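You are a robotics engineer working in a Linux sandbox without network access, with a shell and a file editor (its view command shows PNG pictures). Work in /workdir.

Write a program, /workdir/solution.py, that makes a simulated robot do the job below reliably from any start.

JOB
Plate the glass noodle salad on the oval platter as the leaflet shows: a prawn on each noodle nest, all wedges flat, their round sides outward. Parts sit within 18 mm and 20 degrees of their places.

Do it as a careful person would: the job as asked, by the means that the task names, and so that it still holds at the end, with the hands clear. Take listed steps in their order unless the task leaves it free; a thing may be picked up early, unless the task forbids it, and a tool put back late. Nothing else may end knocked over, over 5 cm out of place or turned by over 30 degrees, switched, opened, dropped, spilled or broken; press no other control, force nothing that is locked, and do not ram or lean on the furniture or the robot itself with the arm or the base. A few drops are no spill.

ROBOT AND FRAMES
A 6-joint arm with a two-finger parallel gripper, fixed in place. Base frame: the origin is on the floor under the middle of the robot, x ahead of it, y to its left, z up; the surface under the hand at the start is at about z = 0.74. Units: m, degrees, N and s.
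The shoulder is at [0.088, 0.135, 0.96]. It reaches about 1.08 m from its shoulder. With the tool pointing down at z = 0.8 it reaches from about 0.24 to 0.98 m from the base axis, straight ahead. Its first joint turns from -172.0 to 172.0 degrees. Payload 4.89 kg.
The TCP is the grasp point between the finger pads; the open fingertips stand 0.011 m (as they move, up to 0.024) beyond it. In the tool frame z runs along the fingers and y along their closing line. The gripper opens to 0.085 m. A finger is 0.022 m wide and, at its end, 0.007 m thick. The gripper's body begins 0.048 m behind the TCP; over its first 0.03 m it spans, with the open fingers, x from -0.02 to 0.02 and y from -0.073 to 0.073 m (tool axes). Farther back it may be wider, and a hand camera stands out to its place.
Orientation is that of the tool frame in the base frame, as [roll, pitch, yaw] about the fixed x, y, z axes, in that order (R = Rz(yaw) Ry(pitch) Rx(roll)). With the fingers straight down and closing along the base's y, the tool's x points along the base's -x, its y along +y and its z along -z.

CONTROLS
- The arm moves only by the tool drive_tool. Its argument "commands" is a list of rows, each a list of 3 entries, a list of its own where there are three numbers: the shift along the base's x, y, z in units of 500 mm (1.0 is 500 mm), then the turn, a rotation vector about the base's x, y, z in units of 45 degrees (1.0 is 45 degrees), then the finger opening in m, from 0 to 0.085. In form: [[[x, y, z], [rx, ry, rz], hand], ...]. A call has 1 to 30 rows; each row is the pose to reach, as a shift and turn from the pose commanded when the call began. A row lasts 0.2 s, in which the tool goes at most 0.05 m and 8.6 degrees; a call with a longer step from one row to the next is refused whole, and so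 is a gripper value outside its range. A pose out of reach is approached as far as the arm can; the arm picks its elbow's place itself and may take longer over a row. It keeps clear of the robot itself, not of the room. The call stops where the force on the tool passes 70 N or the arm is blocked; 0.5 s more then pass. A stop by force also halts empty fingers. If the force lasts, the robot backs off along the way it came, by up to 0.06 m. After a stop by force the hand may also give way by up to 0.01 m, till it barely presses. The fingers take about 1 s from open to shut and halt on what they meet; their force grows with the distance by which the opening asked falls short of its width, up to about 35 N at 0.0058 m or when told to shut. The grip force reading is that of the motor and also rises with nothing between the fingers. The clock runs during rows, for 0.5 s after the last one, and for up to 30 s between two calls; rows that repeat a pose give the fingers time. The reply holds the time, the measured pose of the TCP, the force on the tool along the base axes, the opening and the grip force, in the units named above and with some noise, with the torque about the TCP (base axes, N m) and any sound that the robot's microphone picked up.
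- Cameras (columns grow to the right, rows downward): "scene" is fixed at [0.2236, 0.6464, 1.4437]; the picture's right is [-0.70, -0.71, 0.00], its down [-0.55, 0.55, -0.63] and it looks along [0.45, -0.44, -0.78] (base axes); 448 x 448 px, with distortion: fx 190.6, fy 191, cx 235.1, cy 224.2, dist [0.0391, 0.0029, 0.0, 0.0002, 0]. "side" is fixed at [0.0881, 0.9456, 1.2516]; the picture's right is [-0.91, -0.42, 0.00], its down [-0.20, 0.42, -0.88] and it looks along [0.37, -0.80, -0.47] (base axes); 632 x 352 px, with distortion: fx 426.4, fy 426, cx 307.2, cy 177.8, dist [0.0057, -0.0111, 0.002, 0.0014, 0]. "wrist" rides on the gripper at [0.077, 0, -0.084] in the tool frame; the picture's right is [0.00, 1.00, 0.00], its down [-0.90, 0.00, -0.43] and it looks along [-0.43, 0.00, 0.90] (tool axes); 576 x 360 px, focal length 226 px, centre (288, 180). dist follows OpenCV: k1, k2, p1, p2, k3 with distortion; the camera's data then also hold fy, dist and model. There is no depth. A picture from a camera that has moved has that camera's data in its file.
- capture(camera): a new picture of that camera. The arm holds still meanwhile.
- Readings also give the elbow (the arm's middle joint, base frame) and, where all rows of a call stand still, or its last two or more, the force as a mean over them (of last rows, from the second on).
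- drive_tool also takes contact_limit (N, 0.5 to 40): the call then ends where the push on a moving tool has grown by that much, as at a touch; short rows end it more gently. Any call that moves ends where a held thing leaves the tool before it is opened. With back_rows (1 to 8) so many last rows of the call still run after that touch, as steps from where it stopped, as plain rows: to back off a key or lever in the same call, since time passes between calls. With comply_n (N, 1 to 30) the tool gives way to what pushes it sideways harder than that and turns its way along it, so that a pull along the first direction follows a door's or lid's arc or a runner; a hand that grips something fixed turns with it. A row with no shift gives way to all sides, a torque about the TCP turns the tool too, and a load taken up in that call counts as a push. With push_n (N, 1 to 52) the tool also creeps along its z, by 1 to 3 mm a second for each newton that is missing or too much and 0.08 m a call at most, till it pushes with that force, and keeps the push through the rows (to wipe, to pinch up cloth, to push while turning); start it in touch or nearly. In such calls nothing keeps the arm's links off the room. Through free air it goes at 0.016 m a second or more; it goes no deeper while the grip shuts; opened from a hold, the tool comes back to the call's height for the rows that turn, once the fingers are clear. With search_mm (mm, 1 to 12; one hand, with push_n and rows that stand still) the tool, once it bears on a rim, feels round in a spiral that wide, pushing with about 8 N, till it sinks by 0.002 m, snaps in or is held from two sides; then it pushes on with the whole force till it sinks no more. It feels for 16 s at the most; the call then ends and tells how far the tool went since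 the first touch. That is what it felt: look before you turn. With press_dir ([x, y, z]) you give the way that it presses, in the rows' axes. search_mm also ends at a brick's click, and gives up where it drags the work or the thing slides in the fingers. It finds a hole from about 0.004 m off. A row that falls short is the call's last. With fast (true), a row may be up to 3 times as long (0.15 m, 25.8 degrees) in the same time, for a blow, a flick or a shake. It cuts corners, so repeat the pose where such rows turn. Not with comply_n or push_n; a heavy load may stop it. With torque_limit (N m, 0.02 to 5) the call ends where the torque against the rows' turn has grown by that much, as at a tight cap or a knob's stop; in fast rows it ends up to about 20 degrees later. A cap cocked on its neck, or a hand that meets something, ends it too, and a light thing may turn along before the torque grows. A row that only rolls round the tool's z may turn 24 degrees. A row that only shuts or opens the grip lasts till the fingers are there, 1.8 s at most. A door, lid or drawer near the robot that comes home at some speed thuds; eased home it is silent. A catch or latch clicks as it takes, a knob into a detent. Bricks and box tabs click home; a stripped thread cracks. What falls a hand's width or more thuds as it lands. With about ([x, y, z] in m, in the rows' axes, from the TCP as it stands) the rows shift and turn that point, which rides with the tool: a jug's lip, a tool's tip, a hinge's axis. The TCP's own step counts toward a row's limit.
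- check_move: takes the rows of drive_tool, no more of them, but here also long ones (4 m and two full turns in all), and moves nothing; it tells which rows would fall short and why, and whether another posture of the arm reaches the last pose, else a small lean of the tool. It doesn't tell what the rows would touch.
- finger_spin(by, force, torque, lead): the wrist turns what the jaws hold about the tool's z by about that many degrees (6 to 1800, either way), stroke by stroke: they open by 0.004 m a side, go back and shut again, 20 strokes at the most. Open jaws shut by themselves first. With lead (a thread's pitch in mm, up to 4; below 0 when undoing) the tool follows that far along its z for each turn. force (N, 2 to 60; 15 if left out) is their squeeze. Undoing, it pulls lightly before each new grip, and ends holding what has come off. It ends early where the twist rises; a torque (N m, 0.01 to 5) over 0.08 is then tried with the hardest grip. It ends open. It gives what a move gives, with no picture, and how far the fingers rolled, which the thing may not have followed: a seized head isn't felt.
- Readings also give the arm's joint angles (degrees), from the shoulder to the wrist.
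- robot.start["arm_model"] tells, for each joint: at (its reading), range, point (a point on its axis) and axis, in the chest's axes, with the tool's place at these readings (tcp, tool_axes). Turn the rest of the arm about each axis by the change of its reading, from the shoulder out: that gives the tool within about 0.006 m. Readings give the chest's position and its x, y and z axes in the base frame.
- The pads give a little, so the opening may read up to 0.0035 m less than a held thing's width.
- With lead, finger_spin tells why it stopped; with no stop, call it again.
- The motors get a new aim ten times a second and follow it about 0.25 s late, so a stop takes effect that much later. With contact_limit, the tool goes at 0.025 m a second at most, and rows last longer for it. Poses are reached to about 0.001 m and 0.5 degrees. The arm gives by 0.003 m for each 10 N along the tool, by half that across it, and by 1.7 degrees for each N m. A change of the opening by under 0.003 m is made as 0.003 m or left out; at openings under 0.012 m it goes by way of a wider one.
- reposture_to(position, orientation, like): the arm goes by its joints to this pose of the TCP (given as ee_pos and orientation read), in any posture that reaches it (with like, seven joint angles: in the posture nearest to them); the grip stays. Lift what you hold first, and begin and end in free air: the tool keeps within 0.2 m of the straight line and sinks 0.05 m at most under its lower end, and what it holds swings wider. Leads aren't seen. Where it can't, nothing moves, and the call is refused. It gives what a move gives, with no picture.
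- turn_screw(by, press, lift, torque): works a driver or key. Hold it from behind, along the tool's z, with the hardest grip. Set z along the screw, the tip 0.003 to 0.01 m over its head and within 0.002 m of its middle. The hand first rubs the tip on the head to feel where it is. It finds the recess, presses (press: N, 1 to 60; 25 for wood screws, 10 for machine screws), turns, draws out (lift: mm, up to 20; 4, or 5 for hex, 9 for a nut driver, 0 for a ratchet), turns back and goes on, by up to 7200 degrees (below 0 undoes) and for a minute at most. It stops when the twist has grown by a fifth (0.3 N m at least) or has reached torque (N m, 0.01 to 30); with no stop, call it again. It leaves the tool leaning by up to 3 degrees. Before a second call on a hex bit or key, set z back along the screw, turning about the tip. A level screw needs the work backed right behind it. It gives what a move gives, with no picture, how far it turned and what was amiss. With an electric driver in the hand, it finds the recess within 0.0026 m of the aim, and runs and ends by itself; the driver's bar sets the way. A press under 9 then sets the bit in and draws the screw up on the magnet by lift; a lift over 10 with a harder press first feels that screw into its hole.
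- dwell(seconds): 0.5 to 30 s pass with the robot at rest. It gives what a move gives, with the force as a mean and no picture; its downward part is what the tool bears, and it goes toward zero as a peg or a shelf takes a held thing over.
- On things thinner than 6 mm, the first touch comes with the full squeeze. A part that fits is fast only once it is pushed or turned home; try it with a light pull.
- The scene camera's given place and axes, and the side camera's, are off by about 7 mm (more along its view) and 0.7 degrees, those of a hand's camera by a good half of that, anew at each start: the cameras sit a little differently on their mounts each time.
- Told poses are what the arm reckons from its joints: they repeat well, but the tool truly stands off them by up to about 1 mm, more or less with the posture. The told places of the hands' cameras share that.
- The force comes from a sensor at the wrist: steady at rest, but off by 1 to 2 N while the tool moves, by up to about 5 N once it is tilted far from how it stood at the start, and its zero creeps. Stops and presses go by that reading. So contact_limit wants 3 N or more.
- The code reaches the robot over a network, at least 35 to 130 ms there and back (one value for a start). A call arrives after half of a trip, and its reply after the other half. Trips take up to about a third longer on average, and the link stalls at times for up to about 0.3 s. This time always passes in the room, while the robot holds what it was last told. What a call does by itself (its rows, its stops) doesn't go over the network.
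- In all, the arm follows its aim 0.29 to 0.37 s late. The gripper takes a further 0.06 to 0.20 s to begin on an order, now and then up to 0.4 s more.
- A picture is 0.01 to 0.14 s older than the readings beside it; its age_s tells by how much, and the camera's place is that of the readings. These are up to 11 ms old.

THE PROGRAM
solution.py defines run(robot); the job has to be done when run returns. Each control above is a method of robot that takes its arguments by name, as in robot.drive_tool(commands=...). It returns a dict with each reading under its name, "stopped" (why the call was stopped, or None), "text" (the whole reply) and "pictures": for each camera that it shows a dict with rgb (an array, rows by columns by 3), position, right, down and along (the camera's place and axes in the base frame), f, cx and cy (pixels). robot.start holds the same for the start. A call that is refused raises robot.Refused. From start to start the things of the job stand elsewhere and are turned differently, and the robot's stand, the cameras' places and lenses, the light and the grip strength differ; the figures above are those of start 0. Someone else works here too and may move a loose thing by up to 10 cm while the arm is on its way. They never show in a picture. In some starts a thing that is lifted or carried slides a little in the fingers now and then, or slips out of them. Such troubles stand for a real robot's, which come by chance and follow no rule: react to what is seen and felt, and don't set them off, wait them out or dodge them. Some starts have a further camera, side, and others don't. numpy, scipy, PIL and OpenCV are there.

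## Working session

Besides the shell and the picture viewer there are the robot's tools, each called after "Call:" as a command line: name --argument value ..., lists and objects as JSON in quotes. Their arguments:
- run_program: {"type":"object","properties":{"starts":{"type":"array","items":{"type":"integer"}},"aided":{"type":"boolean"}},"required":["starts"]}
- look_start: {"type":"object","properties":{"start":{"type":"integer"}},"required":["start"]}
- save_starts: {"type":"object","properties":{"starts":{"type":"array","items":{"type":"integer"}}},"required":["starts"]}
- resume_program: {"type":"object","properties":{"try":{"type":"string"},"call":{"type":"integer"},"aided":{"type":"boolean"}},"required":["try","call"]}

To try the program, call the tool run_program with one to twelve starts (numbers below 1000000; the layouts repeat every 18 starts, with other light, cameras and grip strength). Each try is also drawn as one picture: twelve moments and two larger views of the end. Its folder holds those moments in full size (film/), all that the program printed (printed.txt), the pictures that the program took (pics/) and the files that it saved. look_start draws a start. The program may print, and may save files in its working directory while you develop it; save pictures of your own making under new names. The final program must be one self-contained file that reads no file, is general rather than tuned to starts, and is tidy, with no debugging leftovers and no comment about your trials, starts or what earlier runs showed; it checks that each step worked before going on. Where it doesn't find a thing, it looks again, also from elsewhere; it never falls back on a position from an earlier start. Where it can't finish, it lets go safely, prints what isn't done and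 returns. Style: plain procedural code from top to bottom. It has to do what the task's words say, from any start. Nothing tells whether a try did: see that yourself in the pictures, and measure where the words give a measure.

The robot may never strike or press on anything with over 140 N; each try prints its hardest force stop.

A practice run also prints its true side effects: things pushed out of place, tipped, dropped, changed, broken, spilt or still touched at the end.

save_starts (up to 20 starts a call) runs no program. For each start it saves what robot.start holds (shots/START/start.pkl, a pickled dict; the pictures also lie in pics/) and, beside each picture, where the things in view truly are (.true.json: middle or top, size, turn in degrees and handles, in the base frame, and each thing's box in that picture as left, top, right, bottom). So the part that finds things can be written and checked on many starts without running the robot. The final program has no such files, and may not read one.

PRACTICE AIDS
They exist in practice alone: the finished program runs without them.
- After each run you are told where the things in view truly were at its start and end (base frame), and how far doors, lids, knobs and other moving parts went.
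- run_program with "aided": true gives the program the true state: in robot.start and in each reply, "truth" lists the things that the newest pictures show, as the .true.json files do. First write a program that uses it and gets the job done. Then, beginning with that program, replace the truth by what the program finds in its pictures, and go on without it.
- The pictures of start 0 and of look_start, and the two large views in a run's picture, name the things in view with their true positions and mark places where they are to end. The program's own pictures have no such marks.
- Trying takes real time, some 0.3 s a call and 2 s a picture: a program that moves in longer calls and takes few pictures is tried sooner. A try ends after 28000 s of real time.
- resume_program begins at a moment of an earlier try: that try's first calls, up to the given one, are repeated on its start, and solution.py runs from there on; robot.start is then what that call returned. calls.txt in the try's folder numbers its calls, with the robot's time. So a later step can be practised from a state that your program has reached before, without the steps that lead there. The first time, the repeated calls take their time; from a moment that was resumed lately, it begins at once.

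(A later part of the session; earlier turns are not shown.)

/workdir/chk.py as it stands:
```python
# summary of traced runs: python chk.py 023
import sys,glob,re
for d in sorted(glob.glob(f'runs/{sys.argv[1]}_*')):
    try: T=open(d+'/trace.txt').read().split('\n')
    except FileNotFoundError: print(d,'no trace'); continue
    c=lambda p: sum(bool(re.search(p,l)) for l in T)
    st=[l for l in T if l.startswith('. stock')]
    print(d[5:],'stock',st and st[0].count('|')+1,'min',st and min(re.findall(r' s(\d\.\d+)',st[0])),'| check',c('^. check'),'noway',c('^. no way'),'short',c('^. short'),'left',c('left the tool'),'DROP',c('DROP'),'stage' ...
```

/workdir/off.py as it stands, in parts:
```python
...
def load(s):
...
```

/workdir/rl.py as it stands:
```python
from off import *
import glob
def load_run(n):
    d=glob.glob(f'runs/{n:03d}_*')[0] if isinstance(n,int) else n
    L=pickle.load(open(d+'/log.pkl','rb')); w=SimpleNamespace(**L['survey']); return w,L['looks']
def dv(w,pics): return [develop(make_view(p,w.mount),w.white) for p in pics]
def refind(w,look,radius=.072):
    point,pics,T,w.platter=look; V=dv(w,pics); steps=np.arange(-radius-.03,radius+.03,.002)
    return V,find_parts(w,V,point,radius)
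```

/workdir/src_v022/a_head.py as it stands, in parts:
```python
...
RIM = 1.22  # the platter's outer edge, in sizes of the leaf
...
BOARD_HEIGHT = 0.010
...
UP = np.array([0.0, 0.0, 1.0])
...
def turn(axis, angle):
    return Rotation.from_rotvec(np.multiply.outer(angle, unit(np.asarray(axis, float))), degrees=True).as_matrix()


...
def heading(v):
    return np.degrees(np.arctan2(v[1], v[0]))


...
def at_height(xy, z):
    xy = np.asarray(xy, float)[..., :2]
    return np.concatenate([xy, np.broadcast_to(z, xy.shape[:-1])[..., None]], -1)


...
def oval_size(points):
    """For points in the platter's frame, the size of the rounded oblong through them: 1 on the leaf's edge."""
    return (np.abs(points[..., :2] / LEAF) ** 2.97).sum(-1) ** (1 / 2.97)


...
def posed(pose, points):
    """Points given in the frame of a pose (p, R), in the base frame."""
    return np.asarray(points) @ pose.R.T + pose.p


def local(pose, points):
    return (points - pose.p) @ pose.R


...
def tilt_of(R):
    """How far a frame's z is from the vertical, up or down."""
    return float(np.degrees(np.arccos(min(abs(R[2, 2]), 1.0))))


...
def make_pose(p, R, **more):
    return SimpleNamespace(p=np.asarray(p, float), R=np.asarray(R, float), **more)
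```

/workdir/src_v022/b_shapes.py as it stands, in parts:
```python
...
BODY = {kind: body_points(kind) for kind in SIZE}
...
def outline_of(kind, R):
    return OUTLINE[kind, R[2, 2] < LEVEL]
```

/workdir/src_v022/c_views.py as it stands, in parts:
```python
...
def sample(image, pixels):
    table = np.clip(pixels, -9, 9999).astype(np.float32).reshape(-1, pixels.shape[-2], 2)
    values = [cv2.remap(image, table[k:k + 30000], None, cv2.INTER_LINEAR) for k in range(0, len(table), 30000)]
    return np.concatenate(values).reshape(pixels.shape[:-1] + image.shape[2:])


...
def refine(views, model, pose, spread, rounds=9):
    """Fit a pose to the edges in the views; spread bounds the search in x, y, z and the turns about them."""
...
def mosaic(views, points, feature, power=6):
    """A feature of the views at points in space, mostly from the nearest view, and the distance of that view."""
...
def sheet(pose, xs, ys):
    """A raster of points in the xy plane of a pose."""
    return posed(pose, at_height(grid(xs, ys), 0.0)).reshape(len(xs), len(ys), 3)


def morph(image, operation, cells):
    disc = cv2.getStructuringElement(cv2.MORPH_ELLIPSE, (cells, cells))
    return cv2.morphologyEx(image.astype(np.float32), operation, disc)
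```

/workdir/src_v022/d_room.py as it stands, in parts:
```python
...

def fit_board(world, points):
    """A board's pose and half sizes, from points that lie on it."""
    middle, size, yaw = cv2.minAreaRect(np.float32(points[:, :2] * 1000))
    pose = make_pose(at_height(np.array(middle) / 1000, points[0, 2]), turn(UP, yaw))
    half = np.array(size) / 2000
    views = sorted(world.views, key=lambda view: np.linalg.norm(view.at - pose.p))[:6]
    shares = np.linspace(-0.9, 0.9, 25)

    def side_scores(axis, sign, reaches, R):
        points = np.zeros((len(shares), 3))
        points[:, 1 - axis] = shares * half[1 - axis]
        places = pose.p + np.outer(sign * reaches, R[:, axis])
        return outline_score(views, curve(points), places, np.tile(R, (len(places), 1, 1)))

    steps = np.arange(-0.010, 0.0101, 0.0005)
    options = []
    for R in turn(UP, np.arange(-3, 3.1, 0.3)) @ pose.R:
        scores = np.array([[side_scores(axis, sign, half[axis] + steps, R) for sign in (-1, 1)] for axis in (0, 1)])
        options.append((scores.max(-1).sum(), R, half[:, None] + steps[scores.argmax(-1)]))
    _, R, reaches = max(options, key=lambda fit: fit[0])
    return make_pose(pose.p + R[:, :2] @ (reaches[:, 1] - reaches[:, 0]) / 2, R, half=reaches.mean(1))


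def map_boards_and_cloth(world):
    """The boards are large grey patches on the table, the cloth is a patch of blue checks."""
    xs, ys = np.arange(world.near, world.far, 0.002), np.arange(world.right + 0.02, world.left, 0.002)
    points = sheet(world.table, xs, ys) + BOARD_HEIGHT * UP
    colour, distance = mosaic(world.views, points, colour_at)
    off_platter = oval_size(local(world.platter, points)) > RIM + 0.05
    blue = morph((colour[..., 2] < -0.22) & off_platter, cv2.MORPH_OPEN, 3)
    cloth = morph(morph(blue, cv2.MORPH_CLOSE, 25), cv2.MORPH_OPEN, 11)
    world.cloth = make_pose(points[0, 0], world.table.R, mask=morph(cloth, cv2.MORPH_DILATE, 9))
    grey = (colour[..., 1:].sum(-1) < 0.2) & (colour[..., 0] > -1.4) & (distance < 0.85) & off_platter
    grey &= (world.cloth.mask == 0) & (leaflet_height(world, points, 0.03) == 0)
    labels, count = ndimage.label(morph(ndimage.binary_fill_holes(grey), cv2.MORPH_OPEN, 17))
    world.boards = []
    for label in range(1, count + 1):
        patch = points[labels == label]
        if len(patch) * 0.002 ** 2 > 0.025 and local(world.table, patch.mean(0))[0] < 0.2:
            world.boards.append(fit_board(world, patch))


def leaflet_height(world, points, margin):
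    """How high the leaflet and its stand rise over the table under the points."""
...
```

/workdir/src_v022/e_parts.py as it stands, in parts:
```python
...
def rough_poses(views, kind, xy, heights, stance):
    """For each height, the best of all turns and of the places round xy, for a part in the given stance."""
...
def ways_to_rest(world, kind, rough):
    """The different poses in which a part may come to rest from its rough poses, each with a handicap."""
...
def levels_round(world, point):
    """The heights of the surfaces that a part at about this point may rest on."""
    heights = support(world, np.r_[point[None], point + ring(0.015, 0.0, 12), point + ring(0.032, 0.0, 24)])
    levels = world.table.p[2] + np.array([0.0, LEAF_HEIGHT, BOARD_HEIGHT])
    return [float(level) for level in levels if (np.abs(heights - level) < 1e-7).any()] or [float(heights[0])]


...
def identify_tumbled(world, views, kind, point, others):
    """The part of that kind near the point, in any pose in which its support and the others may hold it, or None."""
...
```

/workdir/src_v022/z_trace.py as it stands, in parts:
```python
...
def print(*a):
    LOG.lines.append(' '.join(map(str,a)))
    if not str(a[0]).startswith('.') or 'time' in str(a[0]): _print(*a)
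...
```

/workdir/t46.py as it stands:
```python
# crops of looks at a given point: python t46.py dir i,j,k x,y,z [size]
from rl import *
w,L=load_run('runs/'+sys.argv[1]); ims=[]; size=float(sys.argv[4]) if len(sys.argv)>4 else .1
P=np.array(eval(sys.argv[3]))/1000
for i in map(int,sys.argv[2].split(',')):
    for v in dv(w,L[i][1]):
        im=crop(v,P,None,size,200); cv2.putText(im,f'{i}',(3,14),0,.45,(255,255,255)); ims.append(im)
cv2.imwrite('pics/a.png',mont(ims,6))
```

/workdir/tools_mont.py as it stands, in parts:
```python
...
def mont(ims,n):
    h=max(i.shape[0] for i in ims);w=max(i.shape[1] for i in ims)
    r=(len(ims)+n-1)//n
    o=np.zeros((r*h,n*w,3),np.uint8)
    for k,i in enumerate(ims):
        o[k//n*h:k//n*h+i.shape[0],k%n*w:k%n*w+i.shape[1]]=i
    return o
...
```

Call:
run_program --starts '[108,111,112,114,116,117]'

```text
start 108: the program ran to its end; ended at 1139 s after 1065 calls; force stops 0; side effects: none; picture: runs/025_start108/film.png
truly, at the start (base frame, m): oval platter middle [0.522, 0.136, 0.751], turned -90.0 degrees; glass noodle nest middle [0.342, 0.039, 0.753], turned 121.0 degrees; prawn middle [0.631, -0.082, 0.757], turned 17.0 degrees; glass noodle nest middle [0.459, -0.114, 0.763], turned 34.0 degrees; prawn middle [0.534, -0.199, 0.757], turned -6.0 degrees; glass noodle nest middle [0.687, -0.32, 0.753], turned -42.0 degrees; prawn middle [0.323, -0.123, 0.752], turned 87.0 degrees; tomato wedge middle [0.338, 0.253, 0.746], turned -136.0 degrees; onion wedge middle [0.381, 0.513, 0.756], turned -24.0 degrees; tomato wedge middle [0.472, 0.383, 0.756], turned 117.0 degrees; onion wedge middle [0.452, 0.47, 0.756], turned -90.0 degrees; tomato wedge middle [0.528, 0.38, 0.756], turned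 -73.0 degrees; onion wedge middle [0.531, 0.445, 0.756], turned -34.0 degrees; tomato wedge middle [0.341, 0.16, 0.746], turned 120.0 degrees; onion wedge middle [0.317, 0.492, 0.746], turned 104.0 degrees; lime wedge middle [0.528, -0.282, 0.756], turned -103.0 degrees
truly, at the end (base frame, m): oval platter middle [0.522, 0.136, 0.751], turned -90.0 degrees; glass noodle nest middle [0.522, 0.192, 0.759], turned 143.0 degrees; prawn middle [0.523, 0.077, 0.779], turned -10.0 degrees; glass noodle nest middle [0.523, 0.135, 0.759], turned -11.0 degrees; prawn middle [0.524, 0.193, 0.779], turned -91.0 degrees; glass noodle nest middle [0.524, 0.076, 0.759], turned -72.0 degrees; prawn middle [0.523, 0.136, 0.779], turned -65.0 degrees; tomato wedge middle [0.467, 0.214, 0.752], turned 90.0 degrees; onion wedge middle [0.584, 0.111, 0.752], turned -90.0 degrees; tomato wedge middle [0.463, 0.11, 0.752], turned 90.0 degrees; onion wedge middle [0.584, 0.162, 0.752], turned -90.0 degrees; tomato wedge middle [0.467, 0.057, 0.752], turned 90.0 degrees; onion wedge middle [0.579, 0.214, 0.752], turned -90.0 degrees; tomato wedge middle [0.463, 0.162, 0.752], turned 90.0 degrees; onion wedge middle [0.58, 0.057, 0.752], turned -92.0 degrees; lime wedge middle [0.502, 0.016, 0.752], turned -180.0 degrees
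The nest did not get to its place.
The prawn is not where it seemed to be.
The prawn did not come up.
The prawn did not come up.
. time 1139.1 real 1065

start 111: the program ran to its end; ended at 1048 s after 890 calls; force stops 0; side effects: none; picture: runs/025_start111/film.png
truly, at the start (base frame, m): oval platter middle [0.46, 0.026, 0.751], turned -16.0 degrees; glass noodle nest middle [0.39, -0.18, 0.763], turned -90.0 degrees; prawn middle [0.353, -0.27, 0.757], turned 124.0 degrees; glass noodle nest middle [0.507, -0.195, 0.763], turned 69.0 degrees; prawn middle [0.485, -0.26, 0.757], turned -90.0 degrees; glass noodle nest middle [0.613, -0.202, 0.763], turned -138.0 degrees; prawn middle [0.387, -0.415, 0.747], turned -130.0 degrees; tomato wedge middle [0.597, 0.248, 0.746], turned -163.0 degrees; onion wedge middle [0.349, 0.442, 0.756], turned -55.0 degrees; tomato wedge middle [0.452, 0.33, 0.756], turned -107.0 degrees; onion wedge middle [0.468, 0.388, 0.756], turned -169.0 degrees; tomato wedge middle [0.528, 0.33, 0.756], turned -73.0 degrees; onion wedge middle [0.534, 0.403, 0.756], turned 14.0 degrees; tomato wedge middle [0.604, 0.442, 0.756], turned 109.0 degrees; onion wedge middle [0.434, 0.235, 0.746], turned 75.0 degrees; lime wedge middle [0.473, -0.329, 0.756], turned -119.0 degrees
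truly, at the end (base frame, m): oval platter middle [0.46, 0.026, 0.751], turned -16.0 degrees; glass noodle nest middle [0.405, 0.042, 0.759], turned -91.0 degrees; prawn middle [0.459, 0.028, 0.779], turned 24.0 degrees; glass noodle nest middle [0.459, 0.026, 0.759], turned 51.0 degrees; prawn middle [0.514, 0.011, 0.779], turned 63.0 degrees; glass noodle nest middle [0.515, 0.01, 0.759], turned -139.0 degrees; prawn middle [0.406, 0.043, 0.779], turned -18.0 degrees; tomato wedge middle [0.369, -0.005, 0.752], turned 164.0 degrees; onion wedge middle [0.55, 0.059, 0.752], turned -16.0 degrees; tomato wedge middle [0.418, -0.024, 0.752], turned 164.0 degrees; onion wedge middle [0.453, 0.091, 0.752], turned -16.0 degrees; tomato wedge middle [0.468, -0.039, 0.752], turned 164.0 degrees; onion wedge middle [0.501, 0.077, 0.752], turned -16.0 degrees; tomato wedge middle [0.52, -0.049, 0.752], turned 164.0 degrees; onion wedge middle [0.4, 0.102, 0.752], turned -17.0 degrees; lime wedge middle [0.579, 0.014, 0.752], turned -106.0 degrees
The nest did not come up.
The tomato did not get to its place.
. time 1047.6 real 984

start 112: the program ran to its end; ended at 911 s after 767 calls; force stops 0; side effects: none; picture: runs/025_start112/film.png
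truly, at the start (base frame, m): oval platter middle [0.413, 0.453, 0.751], turned -42.0 degrees; glass noodle nest middle [0.341, 0.256, 0.753], turned 8.0 degrees; prawn middle [0.499, 0.076, 0.747], turned 98.0 degrees; glass noodle nest middle [0.601, 0.288, 0.763], turned -35.0 degrees; prawn middle [0.633, 0.194, 0.757], turned -45.0 degrees; glass noodle nest middle [0.805, 0.267, 0.76], turned -143.0 degrees; prawn middle [0.645, 0.023, 0.747], turned -77.0 degrees; tomato wedge middle [0.278, 0.322, 0.746], turned -170.0 degrees; onion wedge middle [0.052, 0.618, 0.756], turned 35.0 degrees; tomato wedge middle [0.192, 0.588, 0.756], turned -62.0 degrees; onion wedge middle [0.129, 0.652, 0.756], turned -45.0 degrees; tomato wedge middle [0.246, 0.642, 0.756], turned -28.0 degrees; onion wedge middle [0.195, 0.672, 0.756], turned 54.0 degrees; tomato wedge middle [0.468, 0.626, 0.746], turned 116.0 degrees; onion wedge middle [0.418, 0.671, 0.746], turned -8.0 degrees; lime wedge middle [0.707, 0.163, 0.756], turned -62.0 degrees
truly, at the end (base frame, m): oval platter middle [0.413, 0.453, 0.751], turned -42.0 degrees; glass noodle nest middle [0.37, 0.492, 0.759], turned 12.0 degrees; prawn middle [0.414, 0.452, 0.779], turned -2.0 degrees; glass noodle nest middle [0.414, 0.453, 0.759], turned -77.0 degrees; prawn middle [0.455, 0.414, 0.779], turned 37.0 degrees; glass noodle nest middle [0.456, 0.414, 0.759], turned -155.0 degrees; prawn middle [0.37, 0.492, 0.779], turned -43.0 degrees; tomato wedge middle [0.318, 0.463, 0.752], turned 138.0 degrees; onion wedge middle [0.508, 0.442, 0.752], turned -42.0 degrees; tomato wedge middle [0.353, 0.425, 0.752], turned 138.0 degrees; onion wedge middle [0.471, 0.48, 0.752], turned -41.0 degrees; tomato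 wedge middle [0.432, 0.358, 0.752], turned 138.0 degrees; onion wedge middle [0.434, 0.514, 0.752], turned -42.0 degrees; tomato wedge middle [0.391, 0.391, 0.752], turned 138.0 degrees; onion wedge middle [0.392, 0.546, 0.752], turned -42.0 degrees; lime wedge middle [0.515, 0.391, 0.752], turned -132.0 degrees
. time 910.7 real 851

start 114: the program ran to its end; ended at 1173 s after 979 calls; force stops 0; side effects: none; picture: runs/025_start114/film.png
truly, at the start (base frame, m): oval platter middle [0.498, 0.105, 0.751], turned -174.0 degrees; glass noodle nest middle [0.508, -0.376, 0.753], turned 18.0 degrees; prawn middle [0.35, -0.082, 0.753], turned 155.0 degrees; glass noodle nest middle [0.49, -0.13, 0.763], turned -107.0 degrees; prawn middle [0.455, -0.225, 0.757], turned -89.0 degrees; glass noodle nest middle [0.672, -0.219, 0.753], turned 93.0 degrees; prawn middle [0.381, -0.195, 0.757], turned -32.0 degrees; tomato wedge middle [0.417, 0.286, 0.746], turned -86.0 degrees; onion wedge middle [0.395, 0.503, 0.756], turned -76.0 degrees; tomato wedge middle [0.452, 0.38, 0.756], turned -107.0 degrees; onion wedge middle [0.452, 0.47, 0.756], turned -90.0 degrees; tomato wedge middle [0.528, 0.38, 0.756], turned -73.0 degrees; onion wedge middle [0.505, 0.438, 0.756], turned 175.0 degrees; tomato wedge middle [0.634, 0.527, 0.754], turned -116.0 degrees; onion wedge middle [0.661, 0.453, 0.753], turned 161.0 degrees; lime wedge middle [0.515, -0.285, 0.756], turned -107.0 degrees
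truly, at the end (base frame, m): oval platter middle [0.498, 0.105, 0.751], turned -174.0 degrees; glass noodle nest middle [0.441, 0.1, 0.759], turned 23.0 degrees; prawn middle [0.441, 0.099, 0.779], turned -95.0 degrees; glass noodle nest middle [0.558, 0.11, 0.759], turned -101.0 degrees; prawn middle [0.557, 0.109, 0.779], turned -176.0 degrees; glass noodle nest middle [0.5, 0.105, 0.759], turned 99.0 degrees; prawn middle [0.498, 0.103, 0.779], turned -136.0 degrees; tomato wedge middle [0.57, 0.169, 0.752], turned 6.0 degrees; onion wedge middle [0.425, 0.041, 0.752], turned -174.0 degrees; tomato wedge middle [0.465, 0.162, 0.752], turned 6.0 degrees; onion wedge middle [0.478, 0.043, 0.752], turned -174.0 degrees; tomato wedge middle [0.517, 0.167, 0.752], turned 6.0 degrees; onion wedge middle [0.581, 0.057, 0.752], turned -174.0 degrees; tomato wedge middle [0.414, 0.153, 0.752], turned 6.0 degrees; onion wedge middle [0.53, 0.048, 0.752], turned -174.0 degrees; lime wedge middle [0.382, 0.071, 0.752], turned 95.0 degrees
The nest did not get to its place.
The nest did not get to its place.
The lime did not get to its place.
. time 1173.2 real 1079

start 116: the program ran to its end; ended at 1381 s after 1042 calls; force stops 0; side effects: none; picture: runs/025_start116/film.png
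truly, at the start (base frame, m): oval platter middle [0.545, 0.116, 0.751], turned -91.0 degrees; glass noodle nest middle [0.32, 0.156, 0.753], turned 58.0 degrees; prawn middle [0.465, -0.339, 0.747], turned 77.0 degrees; glass noodle nest middle [0.49, -0.13, 0.763], turned -107.0 degrees; prawn middle [0.485, -0.21, 0.757], turned -90.0 degrees; glass noodle nest middle [0.361, -0.134, 0.763], turned 100.0 degrees; prawn middle [0.674, -0.219, 0.747], turned 6.0 degrees; tomato wedge middle [0.655, 0.497, 0.754], turned 7.0 degrees; onion wedge middle [0.389, 0.504, 0.756], turned -143.0 degrees; tomato wedge middle [0.452, 0.38, 0.756], turned -107.0 degrees; onion wedge middle [0.452, 0.47, 0.756], turned -90.0 degrees; tomato wedge middle [0.528, 0.38, 0.756], turned -73.0 degrees; onion wedge middle [0.501, 0.47, 0.756], turned -137.0 degrees; tomato wedge middle [0.496, 0.594, 0.746], turned 168.0 degrees; onion wedge middle [0.722, 0.481, 0.746], turned -120.0 degrees; lime wedge middle [0.484, -0.29, 0.756], turned -7.0 degrees
truly, at the end (base frame, m): oval platter middle [0.545, 0.116, 0.751], turned -91.0 degrees; glass noodle nest middle [0.547, 0.174, 0.759], turned 57.0 degrees; prawn middle [0.548, 0.176, 0.779], turned -91.0 degrees; glass noodle nest middle [0.546, 0.116, 0.759], turned -63.0 degrees; prawn middle [0.544, 0.058, 0.779], turned -11.0 degrees; glass noodle nest middle [0.544, 0.057, 0.759], turned 98.0 degrees; prawn middle [0.546, 0.116, 0.779], turned -53.0 degrees; tomato wedge middle [0.485, 0.091, 0.752], turned 89.0 degrees; onion wedge middle [0.601, 0.036, 0.752], turned -91.0 degrees; tomato wedge middle [0.491, 0.195, 0.752], turned 89.0 degrees; onion wedge middle [0.605, 0.088, 0.752], turned -91.0 degrees; tomato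 wedge middle [0.487, 0.143, 0.752], turned 89.0 degrees; onion wedge middle [0.603, 0.193, 0.752], turned -91.0 degrees; tomato wedge middle [0.489, 0.04, 0.752], turned 89.0 degrees; onion wedge middle [0.606, 0.14, 0.752], turned -91.0 degrees; lime wedge middle [0.566, -0.002, 0.752], turned 179.0 degrees
The onion did not get to its place.
The onion did not get to its place.
Looking for another onion.
. time 1381.0 real 1389

start 117: the program ran to its end; ended at 1043 s after 890 calls; force stops 0; side effects: none; picture: runs/025_start117/film.png
truly, at the start (base frame, m): oval platter middle [0.373, 0.39, 0.751], turned -45.0 degrees; glass noodle nest middle [0.411, 0.127, 0.763], turned -126.0 degrees; prawn middle [0.689, 0.042, 0.747], turned 135.0 degrees; glass noodle nest middle [0.509, 0.184, 0.763], turned -62.0 degrees; prawn middle [0.569, 0.141, 0.757], turned -112.0 degrees; glass noodle nest middle [0.612, 0.239, 0.763], turned -83.0 degrees; prawn middle [0.535, -0.033, 0.757], turned -37.0 degrees; tomato wedge middle [0.125, 0.354, 0.746], turned -66.0 degrees; onion wedge middle [0.035, 0.517, 0.756], turned 176.0 degrees; tomato wedge middle [0.121, 0.518, 0.756], turned -62.0 degrees; onion wedge middle [0.058, 0.581, 0.756], turned -45.0 degrees; tomato wedge middle [0.175, 0.571, 0.756], turned -28.0 degrees; onion wedge middle [0.112, 0.635, 0.756], turned -62.0 degrees; tomato wedge middle [0.305, 0.637, 0.746], turned -73.0 degrees; onion wedge middle [0.009, 0.677, 0.746], turned 152.0 degrees; lime wedge middle [0.636, 0.092, 0.756], turned -62.0 degrees
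truly, at the end (base frame, m): oval platter middle [0.373, 0.39, 0.751], turned -45.0 degrees; glass noodle nest middle [0.374, 0.389, 0.759], turned -138.0 degrees; prawn middle [0.335, 0.429, 0.779], turned -45.0 degrees; glass noodle nest middle [0.334, 0.43, 0.759], turned -61.0 degrees; prawn middle [0.415, 0.347, 0.779], turned 35.0 degrees; glass noodle nest middle [0.416, 0.348, 0.759], turned -81.0 degrees; prawn middle [0.374, 0.389, 0.779], turned -6.0 degrees; tomato wedge middle [0.279, 0.404, 0.752], turned 136.0 degrees; onion wedge middle [0.436, 0.413, 0.752], turned -45.0 degrees; tomato wedge middle [0.314, 0.365, 0.752], turned 135.0 degrees; onion wedge middle [0.398, 0.451, 0.752], turned -45.0 degrees; tomato wedge middle [0.351, 0.328, 0.752], turned 135.0 degrees; onion wedge middle [0.358, 0.485, 0.752], turned -44.0 degrees; tomato wedge middle [0.39, 0.294, 0.752], turned 135.0 degrees; onion wedge middle [0.47, 0.374, 0.752], turned -45.0 degrees; lime wedge middle [0.443, 0.291, 0.752], turned -134.0 degrees
The nest did not get to its place.
The prawn did not get to its place.
. time 1042.6 real 975
```

```bash
cd /workdir && python3 chk.py 025; grep -E "^\. (step|look|DROP|placed|plan|grip|held|drag|down)|^[A-Z]" runs/025_start108/trace.txt | awk '/^. grip/{g=g" "$3":"$5; next} {if(g!=""){print ". grip"g; g=""} print}' | awk "/step \('prawn', 0.0,/{f=1} f" | cut -c1-170 | head -50; grep "^. end" runs/025_start108/trace.txt | head -6
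```

```text
025_start108 stock 17 min 0.82 | check 68 noway 0 short 4 left 0 DROP 1 stage 0 drag 0 search 0 notup 2 notthere 1 moved 1 NOT DONE 0 ['. time 1139.1 real 1065']
025_start111 stock 17 min 1.15 | check 0 noway 0 short 1 left 0 DROP 1 stage 0 drag 0 search 0 notup 1 notthere 1 moved 0 NOT DONE 0 ['. time 1047.6 real 984']
025_start112 stock 17 min 1.03 | check 0 noway 0 short 1 left 0 DROP 0 stage 0 drag 0 search 0 notup 0 notthere 0 moved 0 NOT DONE 0 ['. time 910.7 real 851']
025_start114 stock 17 min 1.23 | check 16 noway 0 short 1 left 0 DROP 3 stage 0 drag 0 search 0 notup 0 notthere 3 moved 0 NOT DONE 0 ['. time 1173.2 real 1079']
025_start116 stock 16 min 1.01 | check 0 noway 0 short 3 left 0 DROP 2 stage 1 drag 0 search 1 notup 0 notthere 2 moved 0 NOT DONE 0 ['. time 1381.0 real 1389']
025_start117 stock 17 min 1.01 | check 0 noway 0 short 2 left 0 DROP 2 stage 0 drag 0 search 0 notup 0 notthere 2 moved 0 NOT DONE 0 ['. time 1042.6 real 975']
. step ('prawn', 0.0, 0.0, 40) 1 323.7
. look12 prawn[324, -123, 756] y83 t0 s0.82
The prawn is not where it seemed to be.
. look13 prawn[324, -123, 756] y93 t0 s1.20
. step ('prawn', 0.0, 0.0, 40) 2 335.1
. look14 prawn[324, -123, 756] y84 t0 s0.77
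. plan prawn cost 2.1 width 0.0398 entry 0.0528 snug False lean 0 rel [-0.0005, 0.0006, 0.0178] goal [0.5233, 0.1354, 0.7788] 
. down None [0.3899, -0.4049, -0.2621] [-0.5, 0.3, 0.3]
. grip 0.0398:[0.1] 0.0394:[0.1] 0.039:[0.1] 0.0386:[0.1] 0.0382:[0.1] 0.0378:[0.0] 0.0374:[0.0] 0.037:[0.0] 0.0366:[0.2] 0.0362:[0.3] 0.0358:[0.2] 0.0354:[0.6] 0.035:[2.
. held prawn 0.25 f0.0 []
. placed [0.3, -0.4, 0.3007] None [-0.4, -0.2, -0.2] 0.1
The prawn did not come up.
. look15 prawn[323, -122, 756] y80 t0 s0.87
. step ('prawn', 0.0, 0.0, 40) 3 431.5
. look16 prawn[323, -123, 756] y86 t0 s0.87
. plan prawn cost 2.8 width 0.0396 entry 0.0526 snug False lean 0 rel [-0.0004, 0.0006, 0.0178] goal [0.5233, 0.1354, 0.7788] 
. down None [0.2452, 0.0539, -0.8756] [-0.6, 0.3, 0.4]
. grip 0.0396:[0.0] 0.0392:[0.1] 0.0388:[0.1] 0.0384:[0.1] 0.038:[0.1] 0.0376:[0.0] 0.0372:[0.6] 0.0368:[0.6]
. held prawn 0.24 f0.0 []
. placed [0.1, -0.5, -0.1066] None [-0.1, 0.2, 0.3] 0.0
The prawn did not come up.
. look17 prawn[324, -124, 756] y84 t0 s0.84
. step ('prawn', 0.0, 0.0, 40) 4 502.1
. look18 prawn[324, -124, 756] y86 t0 s0.78
. plan prawn cost 3.4 width 0.0390 entry 0.0520 snug False lean 0 rel [-0.002, 0.0025, 0.0178] goal [0.5233, 0.1354, 0.7788] 
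. down None [-0.502, 0.2746, -0.1142] [-0.3, 0.2, 0.2]
. grip 0.039:[0.1] 0.0386:[0.0] 0.0382:[0.4] 0.0378:[0.2] 0.0374:[1.2]
. held prawn None f1.6 []
. held prawn None f1.7 []
. placed [-0.3751, -0.1383, 6.1] stopped in row 11: the force on the tool changed by as much as was asked; the commanded pose now lies on the row's line, as far along as 
. look19 prawn[523, 135, 779] y-64 t0 s1.70 | nest[523, 192, 759] y0 t0 s1.44 | prawn[524, 76, 779] y-10 t0 s1.71
. step ('prawn', -0.058, 0.0, 0) 1 561.9
. look20 prawn[535, -199, 757] y-5 t0 s1.71
. plan prawn cost 2.1 width 0.0398 entry 0.0528 snug False lean 0 rel [-0.0005, 0.0006, 0.0178] goal [0.5231, 0.1928, 0.7788] 
. down None [0.1378, -0.2562, -0.2154] [-0.4, -0.2, 0.3]
. grip 0.0398:[0.1] 0.0394:[0.1] 0.039:[0.1] 0.0386:[0.7] 0.0382:[0.3] 0.0378:[1.4]
. held prawn None f1.9 []
. held prawn None f2.0 []
. placed [-0.0899, -0.2426, -0.1467] None [-0.3, 0.0, 0.1] 1.5
. look21 prawn[524, 193, 779] y-89 t0 s1.67 | prawn[524, 135, 779] y-70 t0 s1.44
. step ('onion', -0.078, 0.056, 0) 1 623.5
. look22 onion[531, 445, 756] y-33 t0 s1.80 | tomato[528, 380, 756] y-73 t0 s1.93
. plan onion cost 1.3 width 0.0210 entry 0.0340 snug False lean 0 rel [0.0005, -0.0001, 0.0198] goal [0.5792, 0.2134, 0.7528] 
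. down None [0.1582, 0.9999, 0.136] [-0.4, 0.1, 0.1]
. grip 0.0206:[0.7] 0.0202:[0.3] 0.0198:[2.1]
. held onion None f2.1 []
. held onion None f2.0 []
. placed [-0.3218, 1.1023, -0.1] None [-0.2, 0.1, 0.1] 1.8
. look23 onion[580, 214, 752] y-90 t0 s1.33 | prawn[524, 193, 779] y-90 t0 s1.53
. step ('onion', -0.026, 0.06, 0) 1 667.6
. end ('nest', -0.058, 0.0, 0) [-56.5  -0.1] 0 0 1.44 2
. end ('nest', 0.0, 0.0, 0) [0.3 0.5] 0 0 1.6 1
. end ('nest', 0.058, 0.0, 0) [59.9  0.9] 0 0 1.62 1
. end ('prawn', 0.058, 0.0, 80) [58.9  0.8] -1 0 1.53 1
. end ('prawn', 0.0, 0.0, 40) [-0.1 -0.3] 0 0 1.6 4
. end ('prawn', -0.058, 0.0, 0) [-57.4   0.8] 0 0 1.6 1
```

```bash
cd /workdir && export OMP_NUM_THREADS=1 && grep -E "^\. look" runs/025_start108/trace.txt | grep -n -o -E "look[0-9]+|prawn\[52[2-5], 13[3-7], 779\] y\S+ t0 s\S+" | awk -F: '{a[$1]=a[$1]" "$2} END{for(k in a) if(a[k]~/prawn/) print k,a[k]}' | sort -n; python3 t46.py 025_start108 12,13,14 323,-123,754 .08; cp pics/a.png pics/b.png; python3 - <<'E'
import json,glob
for s,k in ((0,'prawn'),):
  for f in glob.glob(f'shots/{s}/**/*.true.json',recursive=True)[:1]:
    T=json.load(open(f))
    for t in T:
        if k in t['name']: print({k:t[k] for k in t if k!='box'})
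from rl import *
w,L=load_run('runs/025_start108')
for b in w.boards: print(b.p,b.half,heading(b.R[:,0]),local(b,np.array([.323,-.123,.763])))
E
```

```text
20  look19 prawn[523, 135, 779] y-64 t0 s1.70
22  look21 prawn[524, 135, 779] y-70 t0 s1.44
26  look25 prawn[523, 135, 779] y-69 t0 s1.63
28  look27 prawn[523, 135, 779] y-68 t0 s1.52
34  look33 prawn[524, 135, 779] y-58 t0 s1.52
36  look35 prawn[523, 135, 779] y-58 t0 s1.59
45  look44 prawn[523, 135, 779] y-66 t0 s1.78
46  look45 prawn[523, 135, 779] y-64 t0 s1.67
47  look46 prawn[523, 135, 779] y-67 t0 s1.48
50  look49 prawn[523, 136, 779] y-50 t0 s1.60Traceback (most recent call last):
  File "<stdin>", line 6, in <module>
TypeError: string indices must be integers, not 'str'
```

View /workdir/pics/b.png

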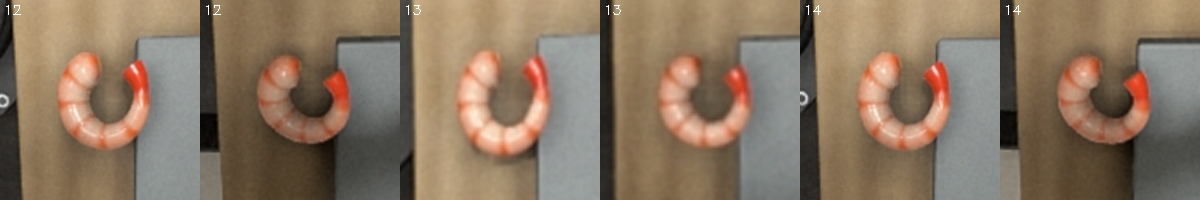

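```bash
cd /workdir && export OMP_NUM_THREADS=1 && grep -h "^. table" runs/02[0-5]_*/trace.txt | sed 's/.*boards//; s/leaflet.*//' | paste - - | cut -c1-150; python3 - <<'E'
from rl import *
w,L=load_run('runs/025_start108')
for b in w.boards: print(b.p,b.half,heading(b.R[:,0]),local(b,np.array([.323,-.123,.763])))
for i in (12,14,16):
    point,pics,T,w.platter=L[i]; V=dv(w,pics)
    P=np.array([.323,-.123,.755]); levels=levels_round(w,P); print(levels)
    kind='prawn'; stance=np.eye(3)
    heights = np.array(levels + [np.mean(levels)]) - (BODY[kind] @ stance[2]).min()
    rough = sorted(rough_poses(V, kind, P, heights, stance), key=lambda pose: -pose.score)
    for r in rough: print(' rough',r.p.round(4),round(heading(r.R[:,0])),round(r.score,2))
    for s,h in ways_to_rest(w,kind,rough):
        lean = 1.5 * (tilt_of(s.R) > 2)
        f=refine(V,outline_of(kind,stance),s,[.001,.001,.0003,lean,lean,4],7)
        print('  way',s.p.round(4),round(heading(s.R[:,0])),round(tilt_of(s.R)),h,round(f.score,2))
    q=identify_tumbled(w,V,kind,P,[]); print(q and (q.p.round(4),heading(q.R[:,0]),tilt_of(q.R),q.sure))
E
```

```text
 ['[0.3095, 0.2295]', '[0.2989, 0.1883]'] 	 ['[0.1905, 0.309]', '[0.231, 0.305]'] 
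 ['[0.305, 0.2305]', '[0.309, 0.19]'] 	 ['[0.3085, 0.2305]', '[0.3088, 0.1907]'] 
 ['[0.309, 0.2295]', '[0.3081, 0.1896]'] 	 ['[0.3085, 0.2295]', '[0.3075, 0.19]'] 
 ['[0.188, 0.3095]', '[0.229, 0.3025]'] 	 ['[0.309, 0.1895]', '[0.3069, 0.2301]'] 
 ['[0.308, 0.229]', '[0.307, 0.19]'] 	 ['[0.309, 0.2295]', '[0.3085, 0.1895]'] 
 ['[0.1896, 0.3013]', '[0.2295, 0.3085]'] 	 ['[0.308, 0.229]', '[0.307, 0.1895]'] 
 ['[0.23, 0.309]', '[0.19, 0.309]'] 	 ['[0.3085, 0.229]', '[0.3083, 0.1894]'] 
 ['[0.2295, 0.3068]', '[0.308, 0.188]'] 	 ['[0.19, 0.3075]', '[0.23, 0.3]'] 
 ['[0.308, 0.229]', '[0.3075, 0.1895]'] 	 ['[0.2295, 0.3095]', '[0.19, 0.3085]'] 
 ['[0.2292, 0.3066]', '[0.1881, 0.308]'] 	 ['[0.3391, 0.2755]', '[0.3085, 0.1895]'] 
 ['[0.1885, 0.3095]', '[0.2295, 0.3085]'] 	 ['[0.3075, 0.228]', '[0.308, 0.1895]'] 
 ['[0.2295, 0.308]', '[0.1895, 0.308]'] 	 ['[0.2995, 0.229]', '[0.3015, 0.1895]'] 
 ['[0.3085, 0.229]', '[0.3085, 0.1905]'] 	
[ 0.48482634 -0.2270322   0.7498    ] [0.16953827 0.13773531] 4.018523693080696 [-0.15413801  0.11511705  0.0132    ]
[0.48995132 0.4241543  0.7498    ] [0.15425003 0.09475001] 0.0276091229170267 [-0.16721495 -0.54707378  0.0132    ]
[0.7398, 0.7498]
 rough [ 0.3245 -0.123   0.7518] 80 0.71
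 rough [ 0.3245 -0.1215  0.7568] 80 0.61
 rough [ 0.3245 -0.123   0.7468] 80 0.59
  way [ 0.3245 -0.123   0.7563] 80 0 0.0 0.39
(array([ 0.3294, -0.1221,  0.7569]), np.float64(91.98584628313404), 10.538009267918119, np.float64(0.9554118841680466))
[0.7398, 0.7498]
 rough [ 0.3245 -0.123   0.7518] 80 0.71
 rough [ 0.326  -0.1215  0.7568] 90 0.6
 rough [ 0.3245 -0.123   0.7468] 80 0.58
  way [ 0.3245 -0.123   0.7563] 80 0 0.0 0.39
(array([ 0.3295, -0.1227,  0.7558]), np.float64(90.67729368602595), 9.977333926348024, np.float64(0.9693553812578265))
[0.7398, 0.7498]
 rough [ 0.3245 -0.123   0.7518] 80 0.6
 rough [ 0.323  -0.123   0.7568] 70 0.57
 rough [ 0.3245 -0.123   0.7468] 80 0.56
  way [ 0.3245 -0.123   0.7563] 80 0 0.0 0.38
None
```

```bash
cd /workdir && export OMP_NUM_THREADS=1 && cat > t54.py <<'E'
# board masks and fits of logged surveys
from rl import *
ims=[]
for d in sys.argv[1:]:
    w,L=load_run('runs/'+d); w.views=dv(w,w.pictures)
    xs, ys = np.arange(w.near, w.far, 0.002), np.arange(w.right + 0.02, w.left, 0.002)
    points = sheet(w.table, xs, ys) + BOARD_HEIGHT * UP
    rgb,_=mosaic(w.views,points,lambda v,px: sample(v.picture['rgb'].astype(np.float32),px))
    colour, distance = mosaic(w.views, points, colour_at)
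    off_platter = oval_size(local(w.platter, points)) > RIM + 0.05
    grey = (colour[..., 1:].sum(-1) < 0.2) & (colour[..., 0] > -1.4) & (distance < 0.85) & off_platter
    grey &= (w.cloth.mask == 0) & (leaflet_height(w, points, 0.03) == 0)
    m=morph(ndimage.binary_fill_holes(grey), cv2.MORPH_OPEN, 17)
    im=np.ascontiguousarray(rgb[...,::-1].clip(0,255).astype(np.uint8))
    cs,_=cv2.findContours((m>0).astype(np.uint8),cv2.RETR_LIST,cv2.CHAIN_APPROX_NONE); cv2.drawContours(im,cs,-1,(0,0,255),1)
    map_boards_and_cloth(w)
    for b in w.boards:
        c=local(w.table,posed(b,at_height(np.array([[1,1],[1,-1],[-1,-1],[-1,1]])*b.half,0)))
        cv2.polylines(im,[np.int32((c[:,1::-1]-[ys[0],xs[0]])/.002*16)],True,(0,255,0),1,cv2.LINE_AA,4)
    ims.append(cv2.copyMakeBorder(im,0,420,0,760,0)[:400,:720])
cv2.imwrite('pics/a.png',mont(ims,2))
E
python3 t54.py 025_start108 024_start128 025_start116 020_start127
```

```text
(no output)
```

View /workdir/pics/a.png

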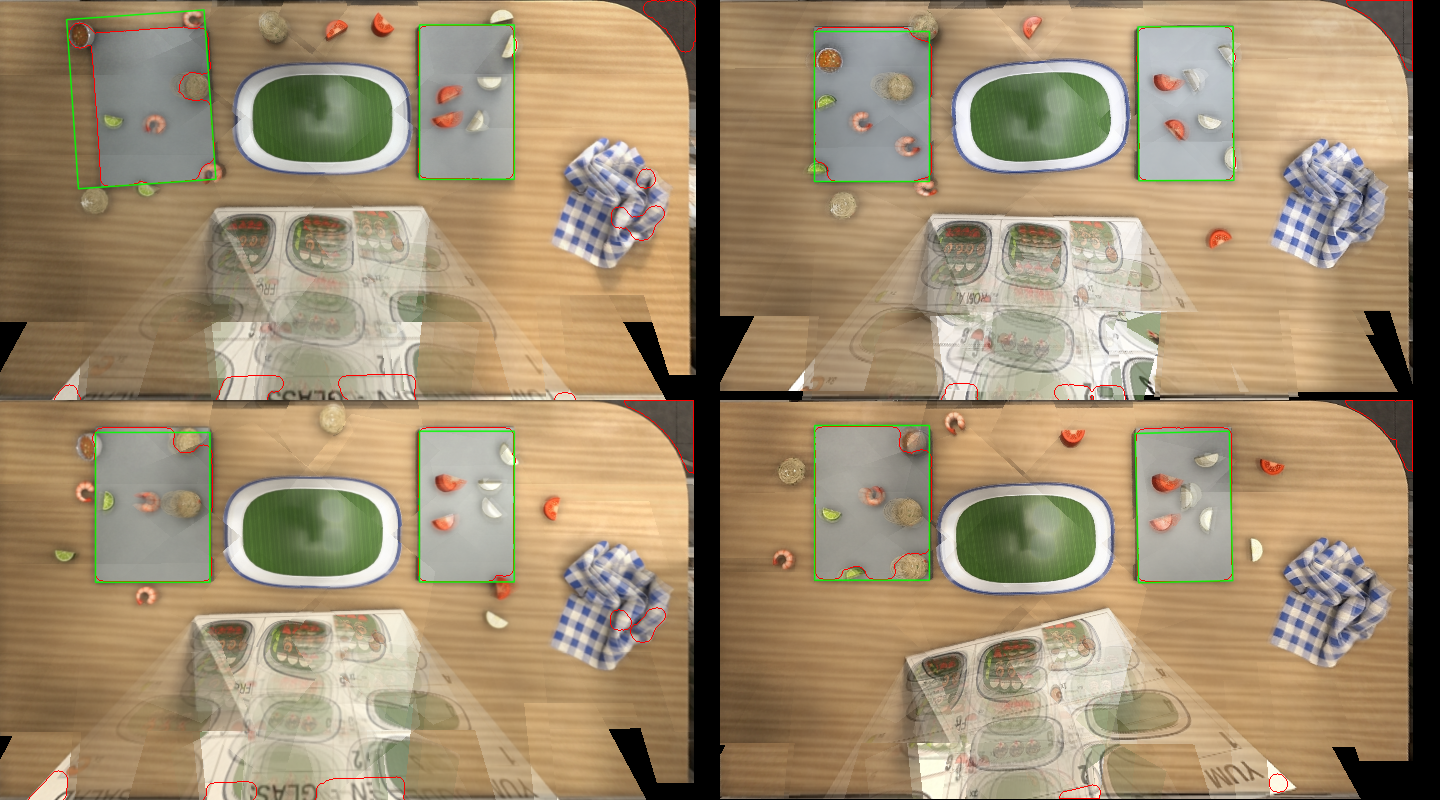

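```bash
cd /workdir && export OMP_NUM_THREADS=1 && cat > /tmp/e.py <<'E'
import sys; sys.path.insert(0,'/workdir')
s=open('src/d_room.py').read()
i,j=s.index('def fit_board'),s.index('def map_boards_and_cloth')
s=s[:i]+'''def board_side(world, pose, half):
    """Where a board of about these half sizes ends along the pose's x, and how clearly grey gives way to wood there.

    Only views from over the board or behind it count, as the others show its flank as well.
    """
    reaches = half[0] + np.arange(-0.07, 0.015, 0.001)
    views = [view for view in world.views if local(pose, view.at)[0] < half[0] - 0.02] or world.views
    colour, _ = mosaic(views, sheet(pose, reaches, np.linspace(-0.9, 0.9, 30) * half[1]), colour_at)
    warmth = np.clip(colour[..., 1:].sum(-1), 0.05, 0.35).mean(1)
    rise = ndimage.gaussian_filter1d(warmth, 1.5, order=1, mode="nearest")
    return reaches[rise.argmax()], rise.max()


def fit_board(world, points):
    """A board's pose and half sizes, from points that lie on it or on grey things beside it."""
    middle, size, yaw = cv2.minAreaRect(np.float32(points[:, :2] * 1000))
    middle, half = at_height(np.array(middle) / 1000, points[0, 2]), np.array(size) / 2000
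    options = []
    for angle in yaw + np.arange(-10, 10.1, 0.5):
        sides = [board_side(world, make_pose(middle, turn(UP, angle + 90 * k)), np.roll(half, k)) for k in range(4)]
        (front, left, back, right), clearness = np.transpose(sides)
        R = turn(UP, angle)
        options.append(make_pose(middle + R @ [front - back, left - right, 0] / 2, R, score=clearness.sum(),
                                 half=np.array([front + back, left + right]) / 2))
    return max(options, key=lambda board: board.score)


'''+s[j:]
open('src/d_room.py','w').write(s)
E
python3 /tmp/e.py && ./build.sh && cat > t55.py <<'E'
# board fits on all logged surveys
from rl import *
import time
rows=[]
for d in sorted(glob.glob('runs/019_*')+glob.glob('runs/02[0-5]_*'),key=lambda d:int(d.split('start')[1])%18)[int(sys.argv[1])::2]:
    try: w,L=load_run(d)
    except Exception as e: continue
    old=w.boards; w.views=dv(w,w.pictures); t=time.time(); map_boards_and_cloth(w); t=time.time()-t
    f=lambda B:' '.join(f"({b.p[0]*1e3:.0f},{b.p[1]*1e3:.0f} {(heading(b.R[:,0])+20)%90-20:.1f} {max(b.half)*2e3:.0f}x{min(b.half)*2e3:.0f})" for b in B)
    print('%2d'%(int(d.split('start')[1])%18),d[5:8],len(w.views),f(w.boards),'| old',f(old),'%.1fs'%t,flush=True)
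E
(python3 t55.py 0 > o1.txt & python3 t55.py 1 > o2.txt; wait); sort -n o1.txt o2.txt
```

```text
 0 019 18 (498,-205 4.3 309x230) (491,425 0.0 308x188) | old (488,-224 3.5 331x269) (490,424 0.0 308x190) 1.9s
 0 025 18 (498,-204 4.0 310x229) (490,424 0.0 310x188) | old (485,-227 4.0 339x275) (490,424 0.0 309x190) 2.0s
 1 020 18 (529,238 45.5 307x228) (88,683 45.4 309x188) | old (528,238 45.0 310x230) (93,685 46.3 299x188) 1.9s
 2 020 18 (489,377 0.3 309x189) (491,-254 -0.2 307x229) | old (489,375 0.4 309x191) (491,-253 0.1 305x231) 1.9s
 2 024 18 (489,376 -0.2 308x189) (490,-253 -0.2 307x228) | old (490,376 0.1 308x190) (494,-252 -0.2 300x230) 2.1s
 3 019 18 (490,-255 -0.2 310x229) (492,376 -0.2 309x189) | old (490,-254 -0.5 311x230) (491,376 -0.2 309x189) 2.1s
 3 025 18 (491,375 -0.2 309x189) (491,-256 -0.2 308x229) | old (490,376 -0.2 310x189) (491,-254 0.1 309x230) 2.3s
 4 019 18 (185,647 45.2 309x189) (632,202 44.7 308x228) | old (186,647 45.0 308x190) (631,202 45.0 309x228) 2.3s
 4 025 18 (632,202 44.7 307x228) (185,647 45.2 309x188) | old (632,202 44.9 308x228) (186,646 45.2 308x190) 2.1s
 5 020 18 (491,-304 -0.2 308x228) (489,327 -0.2 309x189) | old (493,-303 0.3 305x231) (489,326 0.3 309x190) 2.0s
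 6 019 18 (489,-205 -0.1 309x228) (488,425 -0.1 308x189) | old (489,-204 -0.1 308x230) (488,424 0.2 308x191) 2.1s
 6 023 18 (491,-205 -0.1 310x230) (491,425 -0.1 310x190) | old (491,-204 -0.1 309x230) (491,425 -0.1 309x190) 2.1s
 6 024 18 (491,-205 -0.1 309x230) (491,425 -0.1 310x190) | old (491,-204 -0.1 310x230) (491,425 0.2 309x190) 2.2s
 6 025 18 (489,-205 -0.1 308x228) (489,425 -0.1 309x189) | old (489,-204 -0.1 308x230) (489,425 0.2 308x190) 2.1s
 7 020 18 (539,-204 0.1 309x229) (542,423 1.8 310x190) | old (539,-203 -0.2 309x230) (542,422 1.8 309x191) 2.2s
 8 019 18 (489,-204 0.0 310x230) (489,425 0.0 309x190) | old (494,-204 0.0 301x229) (491,425 0.0 306x190) 2.1s
 8 025 18 (490,-204 0.0 309x230) (489,425 0.0 310x190) | old (495,-204 0.0 299x229) (493,425 0.0 301x190) 2.1s
 9 019 18 (563,129 45.1 309x228) (118,576 45.1 309x189) | old (562,130 44.8 309x230) (119,575 45.1 308x191) 2.0s
 9 025 18 (563,129 45.1 309x228) (118,576 45.1 308x189) | old (562,130 44.8 309x229) (119,575 45.1 309x191) 2.0s
10 020 17 (563,344 44.8 309x229) (117,790 45.3 310x191) | old (562,344 44.7 309x230) (117,789 45.1 308x190) 2.0s
11 020 18 (634,271 45.4 309x230) (189,717 44.9 309x190) | old (634,272 44.6 308x230) (189,717 44.9 308x190) 2.1s
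11 023 18 (632,271 44.9 309x229) (188,716 45.0 310x189) | old (632,271 44.9 309x229) (188,716 44.8 308x189) 2.1s
11 023 18 (634,271 45.4 309x230) (188,717 44.9 309x190) | old (633,271 44.9 309x230) (188,717 45.2 309x190) 2.2s
12 019 18 (559,199 44.8 309x228) (116,647 44.8 310x189) | old (561,202 44.5 308x231) (120,650 44.8 298x190) 2.1s
13 020 18 (442,425 -0.1 309x189) (435,-206 0.4 310x230) | old (438,424 -0.4 310x188) (443,-203 -0.7 302x229) 2.2s
13 023 18 (439,425 -0.0 310x190) (439,-205 -0.1 308x229) | old (443,424 0.1 301x190) (439,-204 -0.1 308x230) 2.1s
14 020 18 (265,639 41.1 309x188) (712,208 45.8 307x229) | old (266,639 41.6 309x189) (711,209 45.5 307x230) 2.2s
15 019 18 (591,-205 -0.0 309x228) (590,427 -0.1 309x188) | old (591,-203 -0.0 308x230) (589,427 0.1 310x189) 2.1s
15 023 18 (590,-204 -0.1 307x228) (589,426 -0.1 309x189) | old (590,-203 0.2 307x230) (590,425 0.1 308x188) 2.2s
15 024 18 (590,-204 -0.1 307x229) (589,426 -0.1 309x189) | old (590,-203 0.2 307x229) (589,425 0.2 308x188) 2.1s
16 020 18 (440,-205 0.0 308x229) (441,424 0.0 307x188) | old (440,-205 -0.3 308x229) (441,423 0.0 307x190) 2.2s
16 023 18 (440,-205 0.0 308x229) (441,424 0.0 308x188) | old (440,-205 -0.3 308x229) (441,424 0.0 307x190) 2.1s
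16 024 18 (440,-205 0.0 308x229) (441,424 0.0 308x188) | old (440,-205 -0.3 308x229) (441,424 0.0 308x190) 2.2s
17 019 18 (581,223 44.3 308x228) (151,683 45.1 308x188) | old (581,223 44.0 307x228) (152,683 45.1 307x190) 2.1s
```

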